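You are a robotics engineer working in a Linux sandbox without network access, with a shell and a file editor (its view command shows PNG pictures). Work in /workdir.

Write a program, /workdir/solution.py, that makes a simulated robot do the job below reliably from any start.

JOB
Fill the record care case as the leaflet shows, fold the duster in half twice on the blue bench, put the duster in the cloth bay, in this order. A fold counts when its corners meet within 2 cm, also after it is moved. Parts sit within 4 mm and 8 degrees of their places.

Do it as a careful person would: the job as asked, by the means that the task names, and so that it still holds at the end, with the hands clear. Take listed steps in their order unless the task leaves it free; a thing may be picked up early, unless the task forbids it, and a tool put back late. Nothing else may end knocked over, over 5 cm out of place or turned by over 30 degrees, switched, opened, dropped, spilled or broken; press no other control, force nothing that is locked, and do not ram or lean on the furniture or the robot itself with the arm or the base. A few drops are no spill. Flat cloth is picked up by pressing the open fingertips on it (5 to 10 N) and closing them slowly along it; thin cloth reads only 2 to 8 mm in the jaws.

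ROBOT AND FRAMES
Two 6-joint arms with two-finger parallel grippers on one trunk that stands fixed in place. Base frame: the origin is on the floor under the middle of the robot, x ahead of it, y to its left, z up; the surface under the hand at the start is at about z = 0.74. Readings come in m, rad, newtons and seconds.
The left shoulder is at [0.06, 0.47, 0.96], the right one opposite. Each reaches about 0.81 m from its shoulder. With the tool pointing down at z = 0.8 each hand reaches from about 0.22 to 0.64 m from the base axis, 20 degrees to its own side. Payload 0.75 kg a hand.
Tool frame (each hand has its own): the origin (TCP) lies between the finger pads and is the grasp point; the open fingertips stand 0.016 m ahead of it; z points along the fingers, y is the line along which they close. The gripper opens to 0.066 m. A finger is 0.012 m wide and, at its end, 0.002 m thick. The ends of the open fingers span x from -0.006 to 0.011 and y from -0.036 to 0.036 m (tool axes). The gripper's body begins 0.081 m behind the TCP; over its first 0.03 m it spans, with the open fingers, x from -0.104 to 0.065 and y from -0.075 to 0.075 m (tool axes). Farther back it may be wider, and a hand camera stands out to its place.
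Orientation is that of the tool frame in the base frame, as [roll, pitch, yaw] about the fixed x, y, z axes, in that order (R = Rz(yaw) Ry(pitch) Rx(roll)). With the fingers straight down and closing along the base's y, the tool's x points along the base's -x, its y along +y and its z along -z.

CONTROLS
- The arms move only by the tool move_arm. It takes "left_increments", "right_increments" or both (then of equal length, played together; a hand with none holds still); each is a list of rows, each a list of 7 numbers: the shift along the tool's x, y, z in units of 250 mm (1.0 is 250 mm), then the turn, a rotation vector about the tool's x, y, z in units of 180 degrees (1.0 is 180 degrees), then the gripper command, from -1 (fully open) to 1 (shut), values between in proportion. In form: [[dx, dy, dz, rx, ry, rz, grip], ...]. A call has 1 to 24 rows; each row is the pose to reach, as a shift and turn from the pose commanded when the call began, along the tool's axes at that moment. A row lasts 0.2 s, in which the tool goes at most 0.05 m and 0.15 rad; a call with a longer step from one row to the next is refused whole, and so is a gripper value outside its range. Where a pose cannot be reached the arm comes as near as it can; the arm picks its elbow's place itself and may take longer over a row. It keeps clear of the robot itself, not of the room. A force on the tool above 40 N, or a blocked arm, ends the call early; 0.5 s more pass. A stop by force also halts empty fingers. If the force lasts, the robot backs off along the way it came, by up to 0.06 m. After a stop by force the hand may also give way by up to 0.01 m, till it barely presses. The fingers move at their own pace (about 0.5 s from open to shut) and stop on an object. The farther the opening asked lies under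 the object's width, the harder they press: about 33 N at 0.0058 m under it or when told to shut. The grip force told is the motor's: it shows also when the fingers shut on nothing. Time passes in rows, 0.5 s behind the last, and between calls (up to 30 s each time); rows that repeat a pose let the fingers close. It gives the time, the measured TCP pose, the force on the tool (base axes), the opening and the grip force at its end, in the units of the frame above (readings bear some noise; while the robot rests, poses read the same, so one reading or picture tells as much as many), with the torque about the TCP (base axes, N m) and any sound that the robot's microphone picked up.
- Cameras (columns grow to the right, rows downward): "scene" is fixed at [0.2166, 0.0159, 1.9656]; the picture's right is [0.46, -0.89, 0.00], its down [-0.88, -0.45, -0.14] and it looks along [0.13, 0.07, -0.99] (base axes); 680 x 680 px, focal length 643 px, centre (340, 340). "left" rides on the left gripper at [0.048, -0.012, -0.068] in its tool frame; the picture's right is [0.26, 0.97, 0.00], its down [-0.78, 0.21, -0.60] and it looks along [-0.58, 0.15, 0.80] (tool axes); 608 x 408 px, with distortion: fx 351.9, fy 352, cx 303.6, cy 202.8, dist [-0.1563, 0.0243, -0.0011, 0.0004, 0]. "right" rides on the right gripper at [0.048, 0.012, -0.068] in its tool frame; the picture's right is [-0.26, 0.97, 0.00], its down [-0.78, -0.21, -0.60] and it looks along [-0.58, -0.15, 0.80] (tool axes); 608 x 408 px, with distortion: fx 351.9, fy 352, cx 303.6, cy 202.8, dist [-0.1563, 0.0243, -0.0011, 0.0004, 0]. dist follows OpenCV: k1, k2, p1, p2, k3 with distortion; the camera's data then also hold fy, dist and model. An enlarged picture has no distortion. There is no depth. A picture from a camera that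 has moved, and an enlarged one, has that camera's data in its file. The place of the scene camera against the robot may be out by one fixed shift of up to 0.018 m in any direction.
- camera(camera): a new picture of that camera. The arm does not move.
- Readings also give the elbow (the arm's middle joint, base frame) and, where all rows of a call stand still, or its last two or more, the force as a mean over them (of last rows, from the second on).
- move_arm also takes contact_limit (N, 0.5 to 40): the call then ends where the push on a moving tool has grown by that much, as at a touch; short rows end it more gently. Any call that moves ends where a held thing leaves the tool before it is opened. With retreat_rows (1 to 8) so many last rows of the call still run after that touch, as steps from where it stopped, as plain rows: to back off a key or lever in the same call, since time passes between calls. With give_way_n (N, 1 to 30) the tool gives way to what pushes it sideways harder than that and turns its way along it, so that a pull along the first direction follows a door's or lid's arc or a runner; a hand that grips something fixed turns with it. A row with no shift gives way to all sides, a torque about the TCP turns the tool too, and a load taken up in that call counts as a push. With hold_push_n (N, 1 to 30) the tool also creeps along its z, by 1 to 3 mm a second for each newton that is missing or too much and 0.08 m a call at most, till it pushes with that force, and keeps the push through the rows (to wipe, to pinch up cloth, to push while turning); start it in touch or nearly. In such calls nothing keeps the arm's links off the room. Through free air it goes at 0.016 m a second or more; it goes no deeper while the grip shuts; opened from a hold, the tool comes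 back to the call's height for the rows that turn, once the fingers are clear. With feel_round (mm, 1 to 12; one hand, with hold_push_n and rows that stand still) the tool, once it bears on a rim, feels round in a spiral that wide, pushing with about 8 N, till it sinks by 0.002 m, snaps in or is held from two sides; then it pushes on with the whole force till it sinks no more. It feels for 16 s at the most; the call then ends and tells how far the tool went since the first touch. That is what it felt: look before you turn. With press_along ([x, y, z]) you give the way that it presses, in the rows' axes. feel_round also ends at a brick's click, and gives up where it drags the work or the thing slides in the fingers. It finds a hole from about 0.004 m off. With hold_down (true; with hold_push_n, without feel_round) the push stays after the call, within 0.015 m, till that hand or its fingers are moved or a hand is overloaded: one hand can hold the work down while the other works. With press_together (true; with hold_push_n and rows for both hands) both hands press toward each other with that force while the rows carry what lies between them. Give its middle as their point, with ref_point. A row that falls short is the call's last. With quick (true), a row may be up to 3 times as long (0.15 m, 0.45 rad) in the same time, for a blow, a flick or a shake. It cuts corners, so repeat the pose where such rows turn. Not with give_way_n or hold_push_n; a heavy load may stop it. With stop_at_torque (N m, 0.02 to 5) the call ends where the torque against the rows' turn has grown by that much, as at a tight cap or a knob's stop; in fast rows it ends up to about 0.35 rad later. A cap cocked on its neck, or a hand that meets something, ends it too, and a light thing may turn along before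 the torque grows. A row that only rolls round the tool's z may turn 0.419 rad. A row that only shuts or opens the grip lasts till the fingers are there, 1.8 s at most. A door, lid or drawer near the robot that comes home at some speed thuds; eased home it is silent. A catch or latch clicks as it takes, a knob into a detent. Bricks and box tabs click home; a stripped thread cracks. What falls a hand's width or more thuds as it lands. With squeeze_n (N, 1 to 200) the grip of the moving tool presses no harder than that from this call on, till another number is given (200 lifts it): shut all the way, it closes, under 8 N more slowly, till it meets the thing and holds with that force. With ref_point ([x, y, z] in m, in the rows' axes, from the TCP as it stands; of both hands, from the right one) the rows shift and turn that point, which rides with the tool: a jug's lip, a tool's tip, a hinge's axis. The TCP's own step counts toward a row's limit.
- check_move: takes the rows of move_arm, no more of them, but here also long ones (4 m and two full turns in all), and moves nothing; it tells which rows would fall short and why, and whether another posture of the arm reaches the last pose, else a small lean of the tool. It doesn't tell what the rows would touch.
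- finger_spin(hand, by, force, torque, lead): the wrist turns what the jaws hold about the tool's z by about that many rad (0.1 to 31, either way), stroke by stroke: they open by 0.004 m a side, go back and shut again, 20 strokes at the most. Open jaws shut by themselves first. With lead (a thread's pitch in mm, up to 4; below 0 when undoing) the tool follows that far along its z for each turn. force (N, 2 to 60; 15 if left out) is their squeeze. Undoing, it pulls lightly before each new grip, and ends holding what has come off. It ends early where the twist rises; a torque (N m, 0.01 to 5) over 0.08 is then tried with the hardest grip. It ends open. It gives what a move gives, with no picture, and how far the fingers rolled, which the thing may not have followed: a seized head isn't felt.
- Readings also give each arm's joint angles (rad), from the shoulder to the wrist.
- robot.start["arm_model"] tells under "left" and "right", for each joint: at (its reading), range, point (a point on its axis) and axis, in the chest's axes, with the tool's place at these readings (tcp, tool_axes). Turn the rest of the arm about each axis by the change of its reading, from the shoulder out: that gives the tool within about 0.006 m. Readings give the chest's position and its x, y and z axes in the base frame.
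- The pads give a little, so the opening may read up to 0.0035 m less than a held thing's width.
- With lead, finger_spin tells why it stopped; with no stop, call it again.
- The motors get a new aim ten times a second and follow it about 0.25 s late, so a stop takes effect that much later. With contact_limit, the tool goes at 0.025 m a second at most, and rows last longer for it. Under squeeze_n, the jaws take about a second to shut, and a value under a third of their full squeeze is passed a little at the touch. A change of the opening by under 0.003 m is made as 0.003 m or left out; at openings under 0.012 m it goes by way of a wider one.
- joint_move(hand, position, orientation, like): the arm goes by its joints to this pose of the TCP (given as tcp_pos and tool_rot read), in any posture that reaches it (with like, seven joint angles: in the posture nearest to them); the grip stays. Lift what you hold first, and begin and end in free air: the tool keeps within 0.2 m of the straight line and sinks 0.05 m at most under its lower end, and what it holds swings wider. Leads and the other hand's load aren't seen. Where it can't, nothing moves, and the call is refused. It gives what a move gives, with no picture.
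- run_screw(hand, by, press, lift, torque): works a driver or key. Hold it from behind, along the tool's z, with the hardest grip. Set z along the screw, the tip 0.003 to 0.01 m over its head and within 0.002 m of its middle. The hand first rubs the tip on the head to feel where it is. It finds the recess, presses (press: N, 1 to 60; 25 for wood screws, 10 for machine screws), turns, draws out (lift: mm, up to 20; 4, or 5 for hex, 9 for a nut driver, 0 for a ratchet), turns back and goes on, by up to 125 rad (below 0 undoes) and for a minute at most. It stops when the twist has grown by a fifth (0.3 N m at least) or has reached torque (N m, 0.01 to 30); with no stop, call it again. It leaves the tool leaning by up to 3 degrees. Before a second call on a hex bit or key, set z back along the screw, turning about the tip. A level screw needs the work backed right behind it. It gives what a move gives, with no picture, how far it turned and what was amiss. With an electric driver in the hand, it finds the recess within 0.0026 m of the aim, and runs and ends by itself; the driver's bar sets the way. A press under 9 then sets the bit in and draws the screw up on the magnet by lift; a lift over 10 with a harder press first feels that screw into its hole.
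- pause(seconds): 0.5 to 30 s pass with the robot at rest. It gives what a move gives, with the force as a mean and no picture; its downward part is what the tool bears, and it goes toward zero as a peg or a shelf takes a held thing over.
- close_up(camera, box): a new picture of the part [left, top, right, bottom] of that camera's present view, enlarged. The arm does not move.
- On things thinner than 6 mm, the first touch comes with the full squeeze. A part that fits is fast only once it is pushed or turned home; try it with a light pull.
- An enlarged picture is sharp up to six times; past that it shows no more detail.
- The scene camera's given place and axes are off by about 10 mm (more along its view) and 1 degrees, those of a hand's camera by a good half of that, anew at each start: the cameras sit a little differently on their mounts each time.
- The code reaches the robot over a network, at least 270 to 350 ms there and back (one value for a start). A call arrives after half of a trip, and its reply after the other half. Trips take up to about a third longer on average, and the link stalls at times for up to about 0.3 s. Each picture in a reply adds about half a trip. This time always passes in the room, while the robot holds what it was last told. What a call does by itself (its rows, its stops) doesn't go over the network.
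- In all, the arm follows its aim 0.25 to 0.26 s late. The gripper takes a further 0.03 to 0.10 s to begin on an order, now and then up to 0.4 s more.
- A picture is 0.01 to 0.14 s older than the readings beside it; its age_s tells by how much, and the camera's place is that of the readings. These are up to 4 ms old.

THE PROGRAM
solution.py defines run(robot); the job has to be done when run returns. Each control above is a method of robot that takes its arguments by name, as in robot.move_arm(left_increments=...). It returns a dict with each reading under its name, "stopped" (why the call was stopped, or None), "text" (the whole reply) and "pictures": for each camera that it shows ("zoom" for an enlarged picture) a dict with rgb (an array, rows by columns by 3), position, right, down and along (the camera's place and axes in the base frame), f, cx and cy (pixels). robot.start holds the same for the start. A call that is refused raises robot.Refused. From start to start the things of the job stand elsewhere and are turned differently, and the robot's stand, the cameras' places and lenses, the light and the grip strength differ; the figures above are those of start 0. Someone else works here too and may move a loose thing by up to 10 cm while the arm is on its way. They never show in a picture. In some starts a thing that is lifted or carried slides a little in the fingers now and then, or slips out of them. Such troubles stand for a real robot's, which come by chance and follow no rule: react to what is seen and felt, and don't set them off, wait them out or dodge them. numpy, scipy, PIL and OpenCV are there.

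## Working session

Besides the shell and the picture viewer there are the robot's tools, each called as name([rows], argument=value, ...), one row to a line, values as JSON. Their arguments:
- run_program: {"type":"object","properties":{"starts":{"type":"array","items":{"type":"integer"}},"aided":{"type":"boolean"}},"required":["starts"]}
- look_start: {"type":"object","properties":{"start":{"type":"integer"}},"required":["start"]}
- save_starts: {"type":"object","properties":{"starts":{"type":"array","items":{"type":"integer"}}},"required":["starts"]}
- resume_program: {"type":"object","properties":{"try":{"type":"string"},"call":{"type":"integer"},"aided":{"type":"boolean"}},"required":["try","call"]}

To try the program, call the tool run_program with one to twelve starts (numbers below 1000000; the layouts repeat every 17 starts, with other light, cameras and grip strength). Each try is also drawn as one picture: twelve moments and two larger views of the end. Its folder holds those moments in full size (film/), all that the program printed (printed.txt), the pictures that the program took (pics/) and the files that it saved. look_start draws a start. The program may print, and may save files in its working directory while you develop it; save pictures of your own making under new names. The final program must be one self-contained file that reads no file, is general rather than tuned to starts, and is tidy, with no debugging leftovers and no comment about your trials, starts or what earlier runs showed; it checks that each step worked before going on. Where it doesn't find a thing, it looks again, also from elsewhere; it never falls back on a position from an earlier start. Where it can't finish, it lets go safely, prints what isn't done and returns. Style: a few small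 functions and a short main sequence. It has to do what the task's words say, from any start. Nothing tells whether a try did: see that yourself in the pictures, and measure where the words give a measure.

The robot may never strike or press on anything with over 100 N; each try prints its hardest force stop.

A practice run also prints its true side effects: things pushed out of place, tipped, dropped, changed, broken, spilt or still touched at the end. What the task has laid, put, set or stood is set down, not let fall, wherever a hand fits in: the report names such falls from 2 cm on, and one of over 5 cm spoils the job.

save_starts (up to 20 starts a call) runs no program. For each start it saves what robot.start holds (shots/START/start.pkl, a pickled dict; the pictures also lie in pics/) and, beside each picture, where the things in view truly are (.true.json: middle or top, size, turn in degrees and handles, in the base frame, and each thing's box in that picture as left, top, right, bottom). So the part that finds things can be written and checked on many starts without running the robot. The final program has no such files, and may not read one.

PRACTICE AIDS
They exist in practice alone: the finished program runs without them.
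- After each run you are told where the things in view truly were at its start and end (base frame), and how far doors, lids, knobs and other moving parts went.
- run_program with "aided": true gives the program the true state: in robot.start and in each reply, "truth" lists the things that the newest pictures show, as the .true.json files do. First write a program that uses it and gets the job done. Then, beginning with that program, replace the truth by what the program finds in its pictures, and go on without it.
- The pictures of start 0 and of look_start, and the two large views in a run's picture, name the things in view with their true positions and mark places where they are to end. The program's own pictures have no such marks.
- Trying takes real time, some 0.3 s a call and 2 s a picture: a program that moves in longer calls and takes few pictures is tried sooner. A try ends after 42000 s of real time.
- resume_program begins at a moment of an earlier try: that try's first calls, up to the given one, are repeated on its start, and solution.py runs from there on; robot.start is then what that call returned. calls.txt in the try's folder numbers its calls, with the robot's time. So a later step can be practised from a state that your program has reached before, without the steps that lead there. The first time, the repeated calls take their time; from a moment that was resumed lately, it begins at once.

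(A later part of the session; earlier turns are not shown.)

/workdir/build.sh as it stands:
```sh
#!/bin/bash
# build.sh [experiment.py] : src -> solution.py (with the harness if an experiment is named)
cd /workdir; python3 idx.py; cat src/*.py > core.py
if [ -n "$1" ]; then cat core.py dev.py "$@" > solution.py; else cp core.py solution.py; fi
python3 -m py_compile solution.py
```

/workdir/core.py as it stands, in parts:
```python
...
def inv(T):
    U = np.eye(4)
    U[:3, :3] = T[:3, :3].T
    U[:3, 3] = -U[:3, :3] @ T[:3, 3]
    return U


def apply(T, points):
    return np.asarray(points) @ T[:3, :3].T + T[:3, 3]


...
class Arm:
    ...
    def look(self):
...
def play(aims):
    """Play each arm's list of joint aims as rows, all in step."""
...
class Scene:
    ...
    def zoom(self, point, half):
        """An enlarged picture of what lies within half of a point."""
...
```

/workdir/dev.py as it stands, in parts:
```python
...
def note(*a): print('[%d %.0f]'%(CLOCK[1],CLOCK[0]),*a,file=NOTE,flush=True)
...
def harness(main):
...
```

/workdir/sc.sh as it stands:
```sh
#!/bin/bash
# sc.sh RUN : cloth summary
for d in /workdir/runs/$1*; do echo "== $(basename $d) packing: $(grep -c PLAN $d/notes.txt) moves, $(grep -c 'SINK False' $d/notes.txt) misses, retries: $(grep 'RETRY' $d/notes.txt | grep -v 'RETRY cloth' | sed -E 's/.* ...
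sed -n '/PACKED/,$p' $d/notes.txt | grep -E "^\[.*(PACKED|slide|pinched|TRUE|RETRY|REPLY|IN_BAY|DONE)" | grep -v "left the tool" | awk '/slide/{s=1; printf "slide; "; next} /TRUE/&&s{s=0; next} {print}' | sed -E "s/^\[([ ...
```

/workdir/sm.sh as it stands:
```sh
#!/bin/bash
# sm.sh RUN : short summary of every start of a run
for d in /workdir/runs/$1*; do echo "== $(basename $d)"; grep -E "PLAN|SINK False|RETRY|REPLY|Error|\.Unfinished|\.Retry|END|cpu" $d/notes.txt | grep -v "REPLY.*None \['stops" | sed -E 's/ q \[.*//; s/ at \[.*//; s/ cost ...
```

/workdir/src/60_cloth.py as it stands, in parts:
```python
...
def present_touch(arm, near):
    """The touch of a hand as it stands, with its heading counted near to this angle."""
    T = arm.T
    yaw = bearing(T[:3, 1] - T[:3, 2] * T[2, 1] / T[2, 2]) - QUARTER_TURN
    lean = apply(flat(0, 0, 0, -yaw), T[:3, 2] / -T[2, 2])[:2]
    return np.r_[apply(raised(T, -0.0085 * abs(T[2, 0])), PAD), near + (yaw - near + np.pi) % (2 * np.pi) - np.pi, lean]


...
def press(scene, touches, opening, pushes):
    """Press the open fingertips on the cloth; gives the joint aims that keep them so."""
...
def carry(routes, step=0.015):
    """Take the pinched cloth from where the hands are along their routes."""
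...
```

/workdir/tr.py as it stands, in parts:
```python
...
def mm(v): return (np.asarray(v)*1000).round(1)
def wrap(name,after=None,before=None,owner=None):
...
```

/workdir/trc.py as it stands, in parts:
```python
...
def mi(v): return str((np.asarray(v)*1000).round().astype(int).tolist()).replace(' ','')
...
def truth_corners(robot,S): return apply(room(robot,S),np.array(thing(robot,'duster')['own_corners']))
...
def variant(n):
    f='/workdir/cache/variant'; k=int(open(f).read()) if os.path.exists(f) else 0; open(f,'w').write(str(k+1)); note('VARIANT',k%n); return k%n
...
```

```bash
cd /workdir && python3 t47.py 149 | cut -c1-170; grep -H VARIANT runs/149*/notes.txt | sed -E 's/.*start([0-9]+).*VARIANT/\1/' | tr '\n' ';'; echo; ./sc.sh 149 | grep -v "^==" | sed -E 's/^[0-9]+ PACKED;(slide; )*//' | cut -c1-330
```

```text
149_136 max  26 R 1.5 L 2.0 | Rin 17 Rx -0.7 | L top 10.8 bot 10.8 Lx  0.5  0.0 z 1.9 roll  -4 F 20 21 24
149_147 max  23 R 2.5 L 2.0 | Rin 18 Rx  1.1 | L top  8.8 bot  9.3 Lx -0.1 -2.1 z -0.1 roll  -3 F 27 32 32
149_140 max  53 R 1.9 L 2.3 | Rin 17 Rx -1.6 | L top 11.6 bot 10.6 Lx  1.4  0.4 z 0.7 roll  -4 F 27 31 34
149_141 max   7 R 1.6 L 2.4 | Rin 18 Rx -0.6 | L top  9.3 bot  8.3 Lx  1.7  1.2 z 1.8 roll  -4 F 28 29 32
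149_146 max  50 R 2.2 L 2.4 | Rin 18 Rx -1.3 | L top 11.0 bot  8.5 Lx -0.2 -2.1 z 1.9 roll  -8 F 24 20 24
149_137 max   6 R 2.2 L 2.5 | Rin 17 Rx  1.1 | L top  9.3 bot  8.8 Lx  1.0  0.0 z 1.9 roll  -1 F 33 33 34
149_139 max  14 R 1.7 L 2.5 | Rin 17 Rx -2.6 | L top  9.8 bot 10.8 Lx  0.4 -0.6 z 3.1 roll  -6 F 23 22 22
149_138 max  53 R 2.3 L 3.0 | Rin 17 Rx  0.4 | L top 13.0 bot 12.5 Lx  1.9  2.4 z 1.5 roll  -1 F 30 30 34
149_142 max   5 R 2.6 L 3.2 | Rin 18 Rx -0.0 | L top  8.8 bot  8.3 Lx -0.6  0.4 z 1.3 roll  -5 F 19 21 26
149_143 max   5 R 1.7 L 3.2 | Rin 18 Rx  0.5 | L top 11.3 bot  8.3 Lx -2.0  0.5 z 0.7 roll  -1 F 25 32 34
149_145 max   6 R 2.0 L 3.2 | Rin 16 Rx  0.5 | L top 10.8 bot 10.8 Lx  1.8  2.3 z 1.9 roll  -6 F 22 24 24
149_144 max   6 R 2.4 L 4.6 | Rin 17 Rx -1.7 | L top  9.8 bot 10.3 Lx  0.2  1.2 z 1.5 roll  -4 F 20 22 24
136 0;137 1;138 1;139 0;140 1;141 1;142 0;143 1;144 0;145 0;146 0;147 1;
[314 782] pinched [r 1.8 l 1.8];332 released [295 295 2 2 296 296] top 0.747;358 pinched [r 1.5 l 2.0];376 released [ 7 25 2 18 8 26] top 0.77;
<run_path>.Unfinished: the duster's corners do not meet
[284 716] pinched [r 1.7 l 1.7];302 released [298 297 2 1 299 298] top 0.749;329 pinched [r 2.2 l 2.5];347 released [6 6 5 2 4 6] top 0.755;383 pinched [r 2.2];394 released [5 3 4 3 3 1] top 0.763;402 END [5 3 4 3 3 1] top 0.763;402 IN_BAY True;402 DONE;
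[341 850] pinched [r 1.8 l 2.1];359 released [298 299 1 1 298 299] top 0.745;376 REPLY move_arm stopped in row 2 left hand: the force on the tool passed its limit at 40 N the re;386 pinched [r 2.3 l 3.0];404 released [53 51 51 3 3 1] top 0.76;
<run_path>.Unfinished: the duster's corners do not meet
[302 747] pinched [r 1.8 l 1.9];320 released [298 297 2 3 299 298] top 0.747;345 pinched [r 1.7 l 2.5];363 released [ 5 5 13 4 10 14] top 0.764;399 pinched [r 1.8];410 released [13 6 7 15 10 13] top 0.767;418 END [13 6 7 15 10 13] top 0.767;418 IN_BAY True;418 DONE;
[341 890] pinched [r 1.7 l 1.9];359 released [299 298 3 1 300 299] top 0.749;385 pinched [r 1.9 l 2.3];403 released [45 45 53 2 14 15] top 0.762;
<run_path>.Unfinished: the duster's corners do not meet
[300 738] pinched [r 1.8 l 1.8];318 released [298 298 4 2 299 299] top 0.751;343 pinched [r 1.6 l 2.4];361 released [6 7 4 3 3 2] top 0.76;397 pinched [r 1.8];408 released [ 9 10 6 6 8 5] top 0.769;416 END [ 9 10 6 6 8 5] top 0.769;416 IN_BAY True;416 DONE;
[311 776] pinched [r 1.9 l 1.9];329 released [298 299 1 1 297 298] top 0.749;356 pinched [r 2.6 l 3.2];374 released [4 5 2 3 2 3] top 0.753;410 pinched [r 2.7];421 released [3 2 1 2 3 2] top 0.764;429 END [3 2 1 2 3 2] top 0.764;429 IN_BAY True;429 DONE;
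[276 671] pinched [r 1.9 l 2.0];294 released [298 301 3 5 296 299] top 0.754;321 pinched [r 1.7 l 3.2];339 released [5 5 2 1 4 4] top 0.763;374 pinched [r 1.9];386 released [7 5 2 2 5 3] top 0.772;394 END [7 5 2 2 5 3] top 0.772;394 IN_BAY True;394 DONE;
[295 742] pinched [r 2.0 l 2.0];313 released [299 300 2 2 298 299] top 0.748;339 pinched [r 2.4 l 4.6];356 released [6 6 6 2 2 2] top 0.753;391 pinched [r 2.4];402 released [10 11 6 1 4 5] top 0.765;410 END [10 11 6 1 4 5] top 0.765;410 IN_BAY True;410 DONE;
[339 841] pinched [r 1.7 l 1.7];357 released [298 299 2 2 298 299] top 0.748;385 pinched [r 2.0 l 3.2];403 released [4 5 2 3 4 6] top 0.755;438 pinched [r 2.6];449 released [3 1 1 2 3 1] top 0.759;457 END [3 1 1 2 3 1] top 0.759;457 IN_BAY True;457 DONE;
[287 700] pinched [r 1.8 l 1.8];305 released [298 296 5 2 300 298] top 0.752;332 pinched [r 2.2 l 2.4];349 released [50 48 32 3 18 16] top 0.762;
<run_path>.Unfinished: the duster's corners do not meet
[286 728] pinched [r 1.8 l 2.0];304 released [299 297 3 4 301 299] top 0.749;332 pinched [r 2.5 l 2.0];350 released [16 7 7 22 23 6] top 0.767;385 pinched [r 2.5];396 released [10 5 6 14 15 3] top 0.767;404 END [10 5 6 14 15 3] top 0.767;404 IN_BAY True;404 DONE;
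```

```bash
cd /workdir; for s in 136 138 140 146 147 137 142; do echo $s; grep -E "LIFTED|TRUE released" runs/149_start$s/notes.txt | grep -B1 -A1 LIFTED | tail -3 | cut -c1-170; done; cat pk.py
```

```text
136
[332 831] TRUE released [[179,378,2],[-116,365,2],[-116,367,1],[180,376,1]] d [295 295   2   2 296 296] top 0.747
[362 898] LIFTED [50,243,150] [49,361,154] [[71,374,29],[41,377,25],[39,367,3],[65,373,28]]
[376 935] TRUE released [[-124,382,1],[-129,378,3],[-145,369,1],[-122,382,2]] d [ 7 25  2 18  8 26] top 0.77
138
[359 894] TRUE released [[181,376,2],[-117,366,2],[-118,366,1],[181,375,1]] d [298 299   1   1 298 299] top 0.745
[390 960] LIFTED [46,239,148] [41,356,153] [[41,394,43],[25,380,25],[35,377,17],[37,378,17]]
[404 997] TRUE released [[-82,410,1],[-128,384,3],[-127,387,2],[-127,386,1]] d [53 51 51  3  3  1] top 0.76
140
[359 935] TRUE released [[184,376,2],[-115,369,1],[-114,370,1],[185,373,1]] d [299 298   3   1 300 299] top 0.749
[389 1002] LIFTED [48,243,152] [47,358,154] [[56,381,47],[26,385,32],[44,383,22],[51,354,20]]
[403 1040] TRUE released [[-86,397,1],[-128,382,2],[-129,383,1],[-130,368,1]] d [45 45 53  2 14 15] top 0.762
146
[305 743] TRUE released [[184,367,2],[-114,369,2],[-112,368,1],[186,363,1]] d [298 296   5   2 300 298] top 0.752
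[336 808] LIFTED [46,237,152] [47,353,158] [[59,392,50],[26,376,33],[38,374,24],[68,373,28]]
[349 846] TRUE released [[-83,413,1],[-125,385,2],[-125,388,1],[-112,397,1]] d [50 48 32  3 18 16] top 0.762
147
[304 774] TRUE released [[186,369,2],[-113,372,1],[-111,375,1],[188,367,1]] d [299 297   3   4 301 299] top 0.749
[336 841] LIFTED [47,242,153] [51,358,152] [[73,371,24],[47,378,38],[51,376,18],[71,371,18]]
[350 882] TRUE released [[-123,375,1],[-109,382,4],[-130,377,2],[-129,371,1]] d [16  7  7 22 23  6] top 0.767
137
[302 761] TRUE released [[182,371,2],[-116,368,1],[-115,369,1],[183,369,1]] d [298 297   2   1 299 298] top 0.749
[333 828] LIFTED [48,236,146] [51,357,156] [[62,378,25],[31,376,27],[36,378,22],[49,379,23]]
[347 865] TRUE released [[-129,375,1],[-134,377,3],[-134,379,2],[-134,373,1]] d [6 6 5 2 4 6] top 0.755
142
[329 821] TRUE released [[183,367,2],[-115,367,1],[-116,366,1],[182,367,1]] d [298 299   1   1 297 298] top 0.749
[360 885] LIFTED [46,239,144] [50,357,158] [[53,382,30],[24,379,35],[36,382,25],[42,382,25]]
[374 927] TRUE released [[-125,371,1],[-125,373,4],[-127,375,3],[-126,372,2]] d [4 5 2 3 2 3] top 0.753
# pk.py cols height run:n,n ... : montage of the pictures of calls n (harness numbering)
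import sys
from tools import *
ims=[];lab=[];H=int(sys.argv[2])
for a in sys.argv[3:]:
    r,ns=a.split(':'); d=rd(r)[-1]; D=load(d); allv=[v['n'] for v in D['views']]
    calls=[l['n'] for l in D['log'] if l['call'] in ('camera','close_up')]
    fs=sorted([f for f in glob.glob(d+'/pics/*.png') if not os.path.basename(f).startswith('000')],key=lambda f:int(os.path.basename(f).split('_')[0]))
    for n in ns.split(','):
        sel=[c for c in calls if int(n.split('-')[0])<=c<=int(n.split('-')[-1])] if '-' in n else [max(c for c in calls if c<=int(n))]
        for c in sel:
            im=cv2.imread(fs[calls.index(c)-len(calls)])[...,::-1]; ims.append(cv2.resize(im,(H*im.shape[1]//im.shape[0],H),interpolation=cv2.INTER_AREA)); lab.append('%s:%d'%(r[:3],c))
mont(ims,int(sys.argv[1]),'v/a.png',labels=lab,scale=1)
```

```bash
cd /workdir && python3 pk.py 4 300 149_start138:387-388 149_start140:386-387 149_start146:333-334 149_start137:330-331 149_start142:357-358 149_start143:322-323
```

```text
(no output)
```

View /workdir/v/a.png

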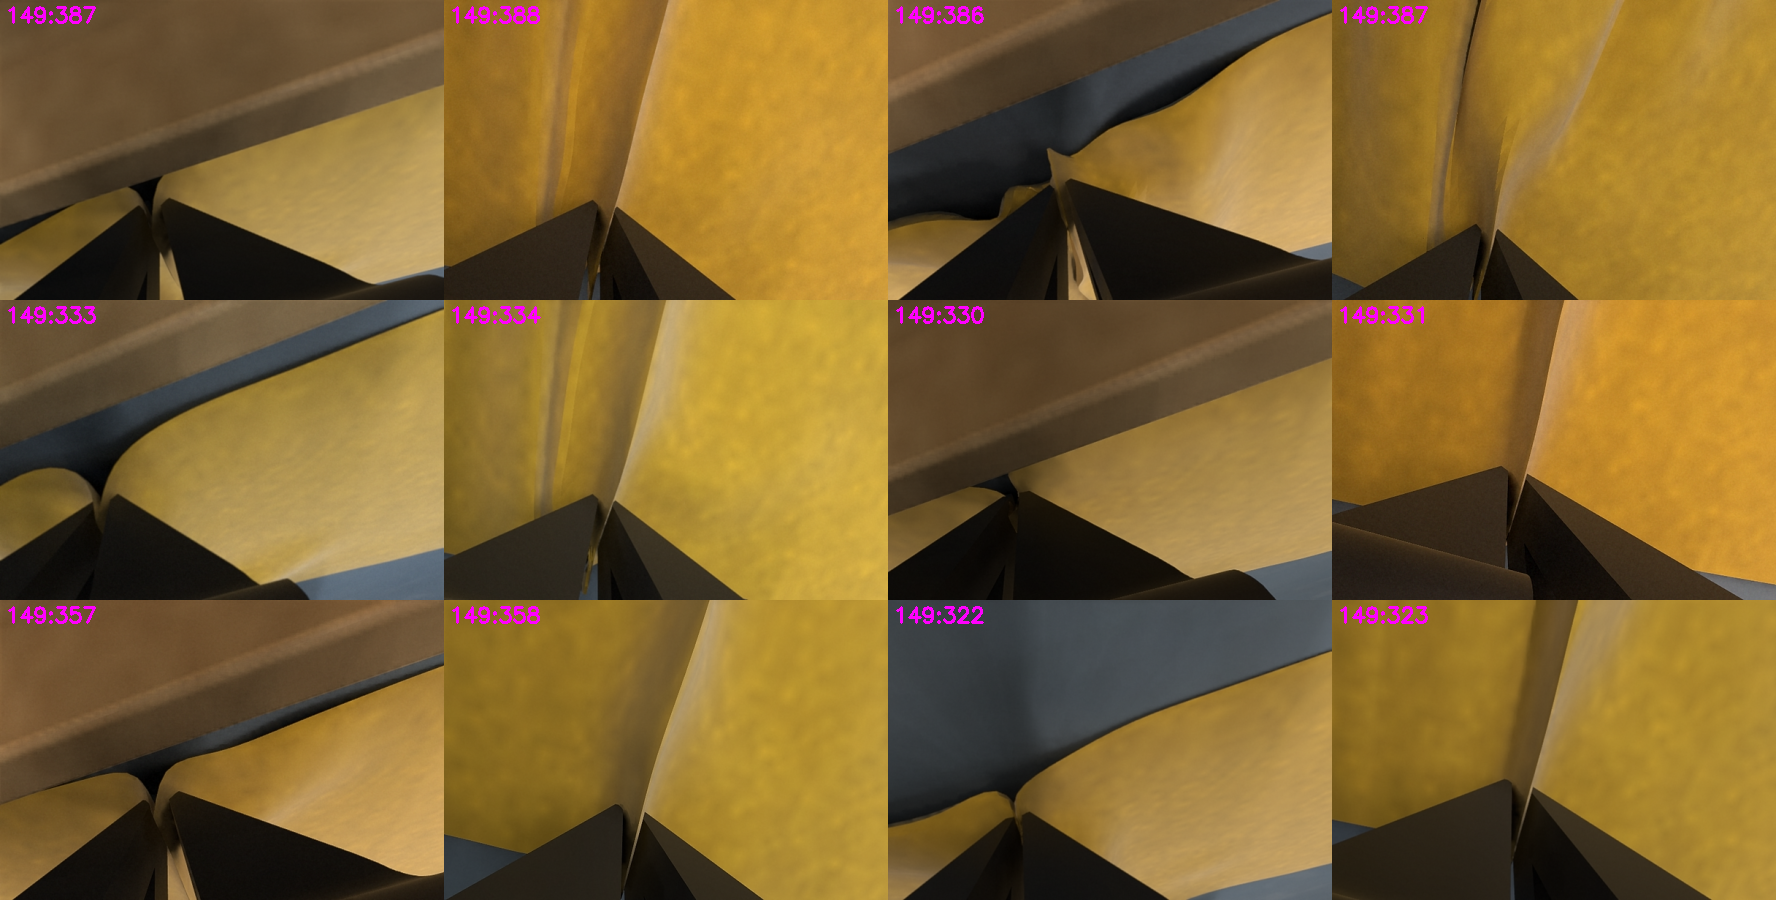

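```bash
cd /workdir && cp bak/src_148/60_cloth.py src/60_cloth.py && python3 -c "import mujoco" 2>&1 | tail -1; cat > e67.py <<'E'

SECOND_FOLD=SECOND_FOLD._replace(pushes=(25,14))
def brief(S,label,*arms):
    S.zoom(apply(S.case,(0.03,0.3,0)),0.18); c=apply(inv(S.case),truth_corners(S.robot,S))[:,:2]
    for a in arms: a.look()
    note('PEEK',label,[(a.side[0],mm(a.opening).item(),round(a.force[2].item())) for a in arms],'far',mi(c[0]),mi(c[3]-c[0]),'near',mi(c[1]),mi(c[2]-c[1]))
_pinch=pinch
def jaws(aims,openings):
    for arm,o in zip(aims,openings): arm.grip=o
    for _ in range(2):
        with suppress(Retry): return play({arm: [aim] for arm, aim in aims.items()})
def pinch(scene,touches,opening,pushes,creep=0):
    if opening<0.042: return _pinch(scene,touches,opening,pushes,creep)
    right,left=touches; v=variant(2)
    aims=press(scene,touches,opening,pushes)
    steps=[(k,0) for k in range(1,6)]+[(5,k) for k in range(1,6)]+[(k,k) for k in (6,7,8,9,10,10)]
    for s in steps:
        jaws(aims,opening*(1-np.array(s[::-1] if v else s)/10))
        if s in((5,0),(5,5)): brief(scene,str(s),right,left)
    carry({arm: [present_touch(arm, touch[3]) + (0, 0, 0.01, 0, 0, 0)] for arm, touch in touches.items()}, 0.004)
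    note('pinched',[(a.side[0],mm(a.opening).item()) for a in touches]); brief(scene,'shut',right,left)
wrap('stow',lambda r,S,arms: note('DONE'))
run=harness(run)
E
echo 0 > cache/variant; ./build.sh tr.py trc.py e67.py
```

```text
(no output)
```

run_program(starts=[148,149,150,151,152,153,154,155,156,157], aided=true)

```text
start 148: the program ran to its end; ended at 17 s after 12 calls; force stops 0; side effects: none; picture: runs/150_start148/film.png
truly, at the start (base frame, m): wash bottle middle [0.63, -0.158, 0.788], turned -56.0 degrees; stylus fluid bottle middle [0.603, -0.238, 0.771], turned -107.0 degrees; stylus brush middle [0.643, -0.224, 0.761], turned -90.0 degrees; record weight middle [0.63, -0.063, 0.762], turned -98.0 degrees; single adapter middle [0.547, -0.183, 0.754], turned -65.0 degrees; bubble level middle [0.534, -0.263, 0.753], turned -95.0 degrees; record brush middle [0.571, 0.073, 0.755], turned -97.0 degrees; spare stylus pod middle [0.634, -0.311, 0.756], turned -86.0 degrees; duster middle [0.47, 0.271, 0.742], its own corners [[0.301, 0.39, 0.741], [0.341, 0.115, 0.741], [0.637, 0.146, 0.741], [0.594, 0.438, 0.741]], 98% lying open; blue bench top [0.625, 0.1, 0.74], turned -90.0 degrees; cloth bay top [0.4, -0.071, 0.746], turned -90.0 degrees
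truly, at the end (base frame, m): wash bottle middle [0.63, -0.158, 0.788], turned -56.0 degrees; stylus fluid bottle middle [0.603, -0.238, 0.771], turned -107.0 degrees; stylus brush middle [0.643, -0.224, 0.761], turned -90.0 degrees; record weight middle [0.63, -0.063, 0.762], turned -98.0 degrees; single adapter middle [0.547, -0.183, 0.754], turned -65.0 degrees; bubble level middle [0.534, -0.263, 0.753], turned -95.0 degrees; record brush middle [0.571, 0.073, 0.755], turned -97.0 degrees; spare stylus pod middle [0.634, -0.311, 0.756], turned -86.0 degrees; duster middle [0.47, 0.271, 0.742], its own corners [[0.301, 0.39, 0.741], [0.341, 0.115, 0.741], [0.637, 0.146, 0.741], [0.594, 0.438, 0.741]], 98% lying open; blue bench top [0.625, 0.1, 0.74], turned -90.0 degrees; cloth bay top [0.4, -0.071, 0.746], turned -90.0 degrees
Stopped: the case was not found. Not done: fill the case; fold the duster twice; put the duster in its bay.

start 149: the program ran to its end; ended at 1124 s after 463 calls; force stops 0; side effects: none; picture: runs/150_start149/film.png
truly, at the start (base frame, m): wash bottle middle [0.638, -0.094, 0.788], turned -111.0 degrees; stylus fluid bottle middle [0.619, -0.221, 0.771], turned -73.0 degrees; stylus brush middle [0.531, -0.366, 0.761], turned -85.0 degrees; record weight middle [0.562, -0.07, 0.762], turned -89.0 degrees; single adapter middle [0.553, -0.191, 0.754], turned -86.0 degrees; bubble level middle [0.539, -0.275, 0.753], turned -87.0 degrees; record brush middle [0.565, 0.021, 0.755], turned -96.0 degrees; spare stylus pod middle [0.662, -0.292, 0.756], turned -109.0 degrees; duster middle [0.47, 0.271, 0.742], its own corners [[0.301, 0.39, 0.741], [0.341, 0.115, 0.741], [0.637, 0.146, 0.741], [0.594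, 0.438, 0.741]], 98% lying open; blue bench top [0.625, 0.1, 0.74], turned -90.0 degrees; cloth bay top [0.4, -0.071, 0.746], turned -90.0 degrees; record care case middle [0.4, -0.155, 0.755], turned -90.0 degrees
truly, at the end (base frame, m): wash bottle middle [0.467, -0.201, 0.794], turned -32.0 degrees; stylus fluid bottle middle [0.466, -0.257, 0.777], turned -117.0 degrees; stylus brush middle [0.466, -0.309, 0.767], turned 36.0 degrees; record weight middle [0.399, -0.204, 0.768], turned -58.0 degrees; single adapter middle [0.4, -0.265, 0.76], turned -12.0 degrees; bubble level middle [0.4, -0.314, 0.759], turned 4.0 degrees; record brush middle [0.335, -0.224, 0.761], turned -90.0 degrees; spare stylus pod middle [0.334, -0.31, 0.762], turned -180.0 degrees; duster middle [0.405, -0.073, 0.748], its own corners [[0.482, -0.008, 0.747], [0.478, -0.007, 0.749], [0.479, -0.006, 0.748], [0.48, -0.006, 0.747]], 26% lying open; blue bench top [0.625, 0.1, 0.74], turned -90.0 degrees; cloth bay top [0.4, -0.071, 0.746], turned -90.0 degrees

start 150: the program ran to its end; ended at 1116 s after 464 calls; force stops 0; side effects: none; picture: runs/150_start150/film.png
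truly, at the start (base frame, m): wash bottle middle [0.625, -0.058, 0.788], turned -72.0 degrees; stylus fluid bottle middle [0.605, -0.256, 0.771], turned -117.0 degrees; stylus brush middle [0.532, -0.353, 0.761], turned -94.0 degrees; record weight middle [0.547, -0.085, 0.762], turned -90.0 degrees; single adapter middle [0.579, -0.168, 0.754], turned -84.0 degrees; bubble level middle [0.556, -0.245, 0.753], turned -100.0 degrees; record brush middle [0.548, 0.014, 0.755], turned -105.0 degrees; spare stylus pod middle [0.616, -0.315, 0.756], turned -105.0 degrees; duster middle [0.47, 0.271, 0.742], its own corners [[0.301, 0.39, 0.741], [0.341, 0.115, 0.741], [0.637, 0.146, 0.741], [0.594, 0.439, 0.741]], 98% lying open; blue bench top [0.625, 0.1, 0.74], turned -90.0 degrees; cloth bay top [0.4, -0.071, 0.746], turned -90.0 degrees; record care case middle [0.4, -0.155, 0.755], turned -90.0 degrees
truly, at the end (base frame, m): wash bottle middle [0.465, -0.2, 0.794], turned 33.0 degrees; stylus fluid bottle middle [0.465, -0.256, 0.777], turned -132.0 degrees; stylus brush middle [0.465, -0.308, 0.767], turned 11.0 degrees; record weight middle [0.398, -0.203, 0.768], turned -45.0 degrees; single adapter middle [0.399, -0.263, 0.76], turned -24.0 degrees; bubble level middle [0.398, -0.312, 0.759], turned 6.0 degrees; record brush middle [0.333, -0.224, 0.761], turned -90.0 degrees; spare stylus pod middle [0.333, -0.31, 0.762], turned -90.0 degrees; duster middle [0.387, -0.06, 0.751], its own corners [[0.443, 0.014, 0.747], [0.453, 0.008, 0.749], [0.455, 0.013, 0.748], [0.454, 0.014, 0.747]], 25% lying open; blue bench top [0.625, 0.1, 0.74], turned -90.0 degrees; cloth bay top [0.398, -0.071, 0.746], turned -90.0 degrees

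start 151: the program ran to its end; ended at 1049 s after 435 calls; force stops 0; side effects: none; picture: runs/150_start151/film.png
truly, at the start (base frame, m): wash bottle middle [0.535, -0.074, 0.788], turned -87.0 degrees; stylus fluid bottle middle [0.601, -0.242, 0.771], turned -55.0 degrees; stylus brush middle [0.53, -0.347, 0.761], turned -104.0 degrees; record weight middle [0.599, -0.072, 0.762], turned -87.0 degrees; single adapter middle [0.55, -0.168, 0.754], turned -98.0 degrees; bubble level middle [0.639, -0.189, 0.753], turned -92.0 degrees; record brush middle [0.595, 0.032, 0.755], turned -62.0 degrees; spare stylus pod middle [0.613, -0.309, 0.756], turned -64.0 degrees; duster middle [0.47, 0.271, 0.742], its own corners [[0.301, 0.39, 0.741], [0.341, 0.115, 0.741], [0.637, 0.146, 0.741], [0.594, 0.438, 0.741]], 98% lying open; blue bench top [0.625, 0.1, 0.74], turned -90.0 degrees; cloth bay top [0.4, -0.071, 0.746], turned -90.0 degrees
truly, at the end (base frame, m): wash bottle middle [0.466, -0.2, 0.794], turned -101.0 degrees; stylus fluid bottle middle [0.466, -0.256, 0.777], turned -81.0 degrees; stylus brush middle [0.467, -0.31, 0.767], turned 2.0 degrees; record weight middle [0.4, -0.204, 0.768], turned -56.0 degrees; single adapter middle [0.4, -0.265, 0.76], turned -25.0 degrees; bubble level middle [0.399, -0.313, 0.759], turned 132.0 degrees; record brush middle [0.335, -0.224, 0.761], turned -90.0 degrees; spare stylus pod middle [0.335, -0.309, 0.762], turned 0.0 degrees; duster middle [0.383, -0.052, 0.752], its own corners [[0.447, 0.024, 0.76], [0.427, 0.021, 0.76], [0.427, 0.024, 0.761], [0.446, 0.023, 0.761]], 25% lying open; blue bench top [0.625, 0.1, 0.74], turned -90.0 degrees; cloth bay top [0.4, -0.071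, 0.746], turned -90.0 degrees

start 152: the program ran to its end; ended at 1047 s after 438 calls; force stops 0; side effects: none; picture: runs/150_start152/film.png
truly, at the start (base frame, m): wash bottle middle [0.649, -0.145, 0.788], turned -81.0 degrees; stylus fluid bottle middle [0.598, -0.219, 0.771], turned -103.0 degrees; stylus brush middle [0.595, -0.339, 0.761], turned -55.0 degrees; record weight middle [0.63, -0.061, 0.762], turned -107.0 degrees; single adapter middle [0.55, -0.142, 0.754], turned -84.0 degrees; bubble level middle [0.562, -0.269, 0.753], turned -77.0 degrees; record brush middle [0.574, 0.05, 0.755], turned -65.0 degrees; spare stylus pod middle [0.635, -0.287, 0.756], turned -115.0 degrees; duster middle [0.47, 0.271, 0.742], its own corners [[0.301, 0.39, 0.741], [0.341, 0.115, 0.741], [0.637, 0.146, 0.741], [0.594, 0.438, 0.741]], 98% lying open; blue bench top [0.625, 0.1, 0.74], turned -90.0 degrees; cloth bay top [0.4, -0.071, 0.746], turned -90.0 degrees; record care case middle [0.4, -0.155, 0.755], turned -90.0 degrees
truly, at the end (base frame, m): wash bottle middle [0.466, -0.202, 0.794], turned -21.0 degrees; stylus fluid bottle middle [0.466, -0.256, 0.777], turned -118.0 degrees; stylus brush middle [0.466, -0.309, 0.767], turned 34.0 degrees; record weight middle [0.4, -0.204, 0.768], turned -61.0 degrees; single adapter middle [0.4, -0.264, 0.76], turned -24.0 degrees; bubble level middle [0.4, -0.314, 0.759], turned -16.0 degrees; record brush middle [0.334, -0.224, 0.761], turned -90.0 degrees; spare stylus pod middle [0.333, -0.308, 0.762], turned 90.0 degrees; duster middle [0.401, -0.064, 0.748], its own corners [[0.467, 0.007, 0.747], [0.47, 0.007, 0.749], [0.471, 0.009, 0.748], [0.467, 0.011,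 0.748]], 26% lying open; blue bench top [0.625, 0.1, 0.74], turned -90.0 degrees; cloth bay top [0.4, -0.071, 0.746], turned -90.0 degrees

start 153: the program ran to its end; ended at 937 s after 394 calls; force stops 0; side effects: none; picture: runs/150_start153/film.png
truly, at the start (base frame, m): wash bottle middle [0.678, -0.133, 0.788], turned -106.0 degrees; stylus fluid bottle middle [0.601, -0.178, 0.771], turned -86.0 degrees; stylus brush middle [0.559, -0.227, 0.761], turned -109.0 degrees; record weight middle [0.553, -0.098, 0.762], turned -86.0 degrees; single adapter middle [0.544, -0.159, 0.754], turned -90.0 degrees; bubble level middle [0.65, -0.189, 0.753], turned -57.0 degrees; record brush middle [0.554, 0.023, 0.755], turned -112.0 degrees; spare stylus pod middle [0.63, -0.328, 0.756], turned -48.0 degrees; duster middle [0.47, 0.271, 0.742], its own corners [[0.301, 0.39, 0.741], [0.341, 0.115, 0.741], [0.637, 0.146, 0.741], [0.594, 0.438, 0.741]], 98% lying open; blue bench top [0.625, 0.1, 0.74], turned -90.0 degrees; cloth bay top [0.4, -0.071, 0.746], turned -90.0 degrees
truly, at the end (base frame, m): wash bottle middle [0.465, -0.202, 0.794], turned -150.0 degrees; stylus fluid bottle middle [0.466, -0.257, 0.777], turned -117.0 degrees; stylus brush middle [0.466, -0.31, 0.767], turned -34.0 degrees; record weight middle [0.4, -0.204, 0.768], turned -44.0 degrees; single adapter middle [0.4, -0.265, 0.76], turned -31.0 degrees; bubble level middle [0.4, -0.312, 0.759], turned -147.0 degrees; record brush middle [0.333, -0.225, 0.761], turned -90.0 degrees; spare stylus pod middle [0.334, -0.308, 0.762], turned -180.0 degrees; duster middle [0.354, 0.127, 0.749], its own corners [[0.276, 0.191, 0.741], [0.269, 0.228, 0.741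], [0.354, 0.105, 0.741], [0.41, 0.134, 0.74]], 29% lying open; blue bench top [0.625, 0.1, 0.74], turned -90.0 degrees; cloth bay top [0.4, -0.071, 0.746], turned -90.0 degrees
Stopped: the duster's corners do not meet. Not done: fold the duster twice; put the duster in its bay.

start 154: the program ran to its end; ended at 1015 s after 424 calls; force stops 0; side effects: none; picture: runs/150_start154/film.png
truly, at the start (base frame, m): wash bottle middle [0.651, -0.145, 0.788], turned -109.0 degrees; stylus fluid bottle middle [0.596, -0.24, 0.771], turned -86.0 degrees; stylus brush middle [0.539, -0.373, 0.761], turned -102.0 degrees; record weight middle [0.619, -0.073, 0.762], turned -94.0 degrees; single adapter middle [0.542, -0.129, 0.754], turned -108.0 degrees; bubble level middle [0.643, -0.209, 0.753], turned -93.0 degrees; record brush middle [0.581, 0.018, 0.755], turned -45.0 degrees; spare stylus pod middle [0.547, -0.258, 0.756], turned -78.0 degrees; duster middle [0.47, 0.271, 0.742], its own corners [[0.301, 0.39, 0.741], [0.341, 0.115, 0.741], [0.637, 0.146, 0.741], [0.594, 0.438, 0.741]], 98% lying open; blue bench top [0.625, 0.1, 0.74], turned -90.0 degrees; cloth bay top [0.4, -0.071, 0.746], turned -90.0 degrees
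truly, at the end (base frame, m): wash bottle middle [0.465, -0.201, 0.794], turned -154.0 degrees; stylus fluid bottle middle [0.467, -0.257, 0.777], turned -101.0 degrees; stylus brush middle [0.467, -0.309, 0.767], turned 19.0 degrees; record weight middle [0.401, -0.205, 0.768], turned -64.0 degrees; single adapter middle [0.401, -0.264, 0.76], turned -48.0 degrees; bubble level middle [0.4, -0.312, 0.759], turned 150.0 degrees; record brush middle [0.334, -0.225, 0.761], turned -89.0 degrees; spare stylus pod middle [0.334, -0.308, 0.762], turned 0.0 degrees; duster middle [0.411, -0.083, 0.752], its own corners [[0.493, -0.025, 0.747], [0.484, -0.021, 0.75], [0.482, -0.022, 0.749], [0.481, -0.018, 0.747]], 25% lying open; blue bench top [0.625, 0.1, 0.74], turned -90.0 degrees; cloth bay top [0.4, -0.071, 0.746], turned -90.0 degrees

start 155: the program ran to its end; ended at 1142 s after 457 calls; force stops 0; side effects: none; picture: runs/150_start155/film.png
truly, at the start (base frame, m): wash bottle middle [0.595, -0.103, 0.788], turned -98.0 degrees; stylus fluid bottle middle [0.651, -0.128, 0.771], turned -69.0 degrees; stylus brush middle [0.581, -0.349, 0.761], turned -61.0 degrees; record weight middle [0.64, -0.028, 0.762], turned -97.0 degrees; single adapter middle [0.561, -0.18, 0.754], turned -74.0 degrees; bubble level middle [0.638, -0.187, 0.753], turned -108.0 degrees; record brush middle [0.568, 0.007, 0.755], turned -88.0 degrees; spare stylus pod middle [0.586, -0.261, 0.756], turned -70.0 degrees; duster middle [0.47, 0.271, 0.742], its own corners [[0.301, 0.39, 0.741], [0.341, 0.115, 0.741], [0.637, 0.146, 0.741], [0.594, 0.438, 0.741]], 98% lying open; blue bench top [0.625, 0.1, 0.74], turned -90.0 degrees; cloth bay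 top [0.4, -0.071, 0.746], turned -90.0 degrees; record care case middle [0.4, -0.155, 0.755], turned -90.0 degrees
truly, at the end (base frame, m): wash bottle middle [0.468, -0.199, 0.794], turned -97.0 degrees; stylus fluid bottle middle [0.468, -0.255, 0.777], turned -128.0 degrees; stylus brush middle [0.47, -0.308, 0.767], turned -15.0 degrees; record weight middle [0.402, -0.203, 0.768], turned -95.0 degrees; single adapter middle [0.402, -0.264, 0.76], turned -13.0 degrees; bubble level middle [0.403, -0.312, 0.759], turned 133.0 degrees; record brush middle [0.336, -0.224, 0.761], turned -90.0 degrees; spare stylus pod middle [0.336, -0.309, 0.762], turned 0.0 degrees; duster middle [0.393, -0.069, 0.748], its own corners [[0.469, -0.007, 0.747], [0.467, -0.009, 0.75], [0.47, -0.004, 0.749], [0.472, -0.005, 0.747]], 26% lying open; blue bench top [0.625, 0.1, 0.74], turned -90.0 degrees; cloth bay top [0.402, -0.071, 0.746], turned -90.0 degrees

start 156: the program ran to its end; ended at 699 s after 270 calls; force stops 0; side effects: none; picture: runs/150_start156/film.png
truly, at the start (base frame, m): wash bottle middle [0.613, -0.144, 0.788], turned -91.0 degrees; stylus fluid bottle middle [0.612, -0.245, 0.771], turned -79.0 degrees; stylus brush middle [0.549, -0.333, 0.761], turned -105.0 degrees; record weight middle [0.571, -0.071, 0.762], turned -89.0 degrees; single adapter middle [0.557, -0.194, 0.754], turned -79.0 degrees; bubble level middle [0.56, -0.271, 0.753], turned -114.0 degrees; record brush middle [0.599, 0.037, 0.755], turned -92.0 degrees; spare stylus pod middle [0.618, -0.326, 0.756], turned -89.0 degrees; duster middle [0.47, 0.271, 0.742], its own corners [[0.301, 0.39, 0.741], [0.341, 0.115, 0.741], [0.637, 0.146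, 0.741], [0.594, 0.438, 0.741]], 98% lying open; blue bench top [0.625, 0.1, 0.74], turned -90.0 degrees; cloth bay top [0.4, -0.071, 0.746], turned -90.0 degrees; record care case middle [0.4, -0.155, 0.755], turned -90.0 degrees
truly, at the end (base frame, m): wash bottle middle [0.613, -0.144, 0.788], turned -91.0 degrees; stylus fluid bottle middle [0.612, -0.245, 0.771], turned -79.0 degrees; stylus brush middle [0.549, -0.333, 0.761], turned -105.0 degrees; record weight middle [0.427, -0.2, 0.768], turned -44.0 degrees; single adapter middle [0.428, -0.26, 0.76], turned 12.0 degrees; bubble level middle [0.429, -0.31, 0.759], turned -25.0 degrees; record brush middle [0.363, -0.221, 0.761], turned 90.0 degrees; spare stylus pod middle [0.363, -0.306, 0.762], turned -179.0 degrees; duster middle [0.47, 0.271, 0.742], its own corners [[0.301, 0.39, 0.741], [0.341, 0.115, 0.741], [0.637, 0.146, 0.741], [0.594, 0.438, 0.741]], 98% lying open; blue bench top [0.625, 0.1, 0.74], turned -90.0 degrees; cloth bay top [0.427, -0.067, 0.746], turned -90.0 degrees
Stopped: the record brush is out of reach. Not done: fill the case; fold the duster twice; put the duster in its bay.

start 157: the program ran to its end; ended at 17 s after 12 calls; force stops 0; side effects: none; picture: runs/150_start157/film.png
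truly, at the start (base frame, m): wash bottle middle [0.652, -0.155, 0.788], turned -71.0 degrees; stylus fluid bottle middle [0.706, -0.163, 0.771], turned -68.0 degrees; stylus brush middle [0.587, -0.321, 0.761], turned -76.0 degrees; record weight middle [0.635, -0.062, 0.762], turned -55.0 degrees; single adapter middle [0.554, -0.172, 0.754], turned -95.0 degrees; bubble level middle [0.549, -0.273, 0.753], turned -105.0 degrees; record brush middle [0.542, -0.004, 0.755], turned -98.0 degrees; spare stylus pod middle [0.63, -0.255, 0.756], turned -56.0 degrees; duster middle [0.47, 0.271, 0.742], its own corners [[0.301, 0.39, 0.741], [0.341, 0.115, 0.741], [0.637, 0.146, 0.741], [0.594, 0.438, 0.741]], 98% lying open; blue bench top [0.625, 0.1, 0.74], turned -90.0 degrees; cloth bay top [0.4, -0.071, 0.746], turned -90.0 degrees; record care case middle [0.4, -0.155, 0.755], turned -90.0 degrees
truly, at the end (base frame, m): wash bottle middle [0.652, -0.155, 0.788], turned -71.0 degrees; stylus fluid bottle middle [0.706, -0.163, 0.771], turned -68.0 degrees; stylus brush middle [0.587, -0.321, 0.761], turned -76.0 degrees; record weight middle [0.635, -0.062, 0.762], turned -55.0 degrees; single adapter middle [0.554, -0.172, 0.754], turned -95.0 degrees; bubble level middle [0.549, -0.273, 0.753], turned -105.0 degrees; record brush middle [0.542, -0.004, 0.755], turned -98.0 degrees; spare stylus pod middle [0.63, -0.255, 0.756], turned -56.0 degrees; duster middle [0.47, 0.271, 0.742], its own corners [[0.301, 0.39, 0.741], [0.341, 0.115, 0.741], [0.637, 0.146, 0.741], [0.594, 0.438, 0.741]], 98% lying open; blue bench top [0.625, 0.1, 0.74], turned -90.0 degrees; cloth bay top [0.4, -0.071, 0.746], turned -90.0 degrees
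Stopped: the case was not found. Not done: fill the case; fold the duster twice; put the duster in its bay.
```

```bash
cd /workdir && ls runs/150_start148/pics runs/150_start157/pics | head -30; python3 pk.py 4 440 150_start148:3-4,7-8 150_start157:3-4,7-8; ./sm.sh 150_start156
```

```text
runs/150_start148/pics:
000_left.json
000_left.png
000_right.json
000_right.png
000_scene.json
000_scene.png
003_scene.json
003_scene.png
004_zoom.json
004_zoom.png
007_scene.json
007_scene.png
008_zoom.json
008_zoom.png
012_scene.json
012_scene.png
013_zoom.json
013_zoom.png

runs/150_start157/pics:
000_left.json
000_left.png
000_right.json
000_right.png
000_scene.json
000_scene.png
003_scene.json
003_scene.png
004_zoom.json
== 150_start156
45 bl R 0.19 t0.0; 63 sa R 0.14 t3.4; 85 rw drag R -0.08 t24.1; 101 rw R 0.71 t7.3; 104 RETRY rw 'the record weight is not where it was') open 0.0462 ['take', 'g', 'see_part']; 111 rw drag R -0.03 t10.3; 125 rw R 0.83 t7.0; 147 ssp R 0.77 t17.2; x; 172 rb set_down L 2.10 t37.8; 190 rb R 0.44 t0.0; 216 rb R 1.41 t10.0; 222 RETRY rb 'the jaws missed the record brush') open 0.0 ['take']; 235 rb R 1.46 t9.7; 238 RETRY rb 'the record brush is not where it was') open 0.0381 ['take', 'g', 'see_part']; 251 rb R 1.50 t12.3; 257 RETRY rb 'the jaws missed the record brush') open 0.0 ['take']; <run_path>.Unfinished: the record brush is out of reach; 270 cpu 46.303440887; 
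```

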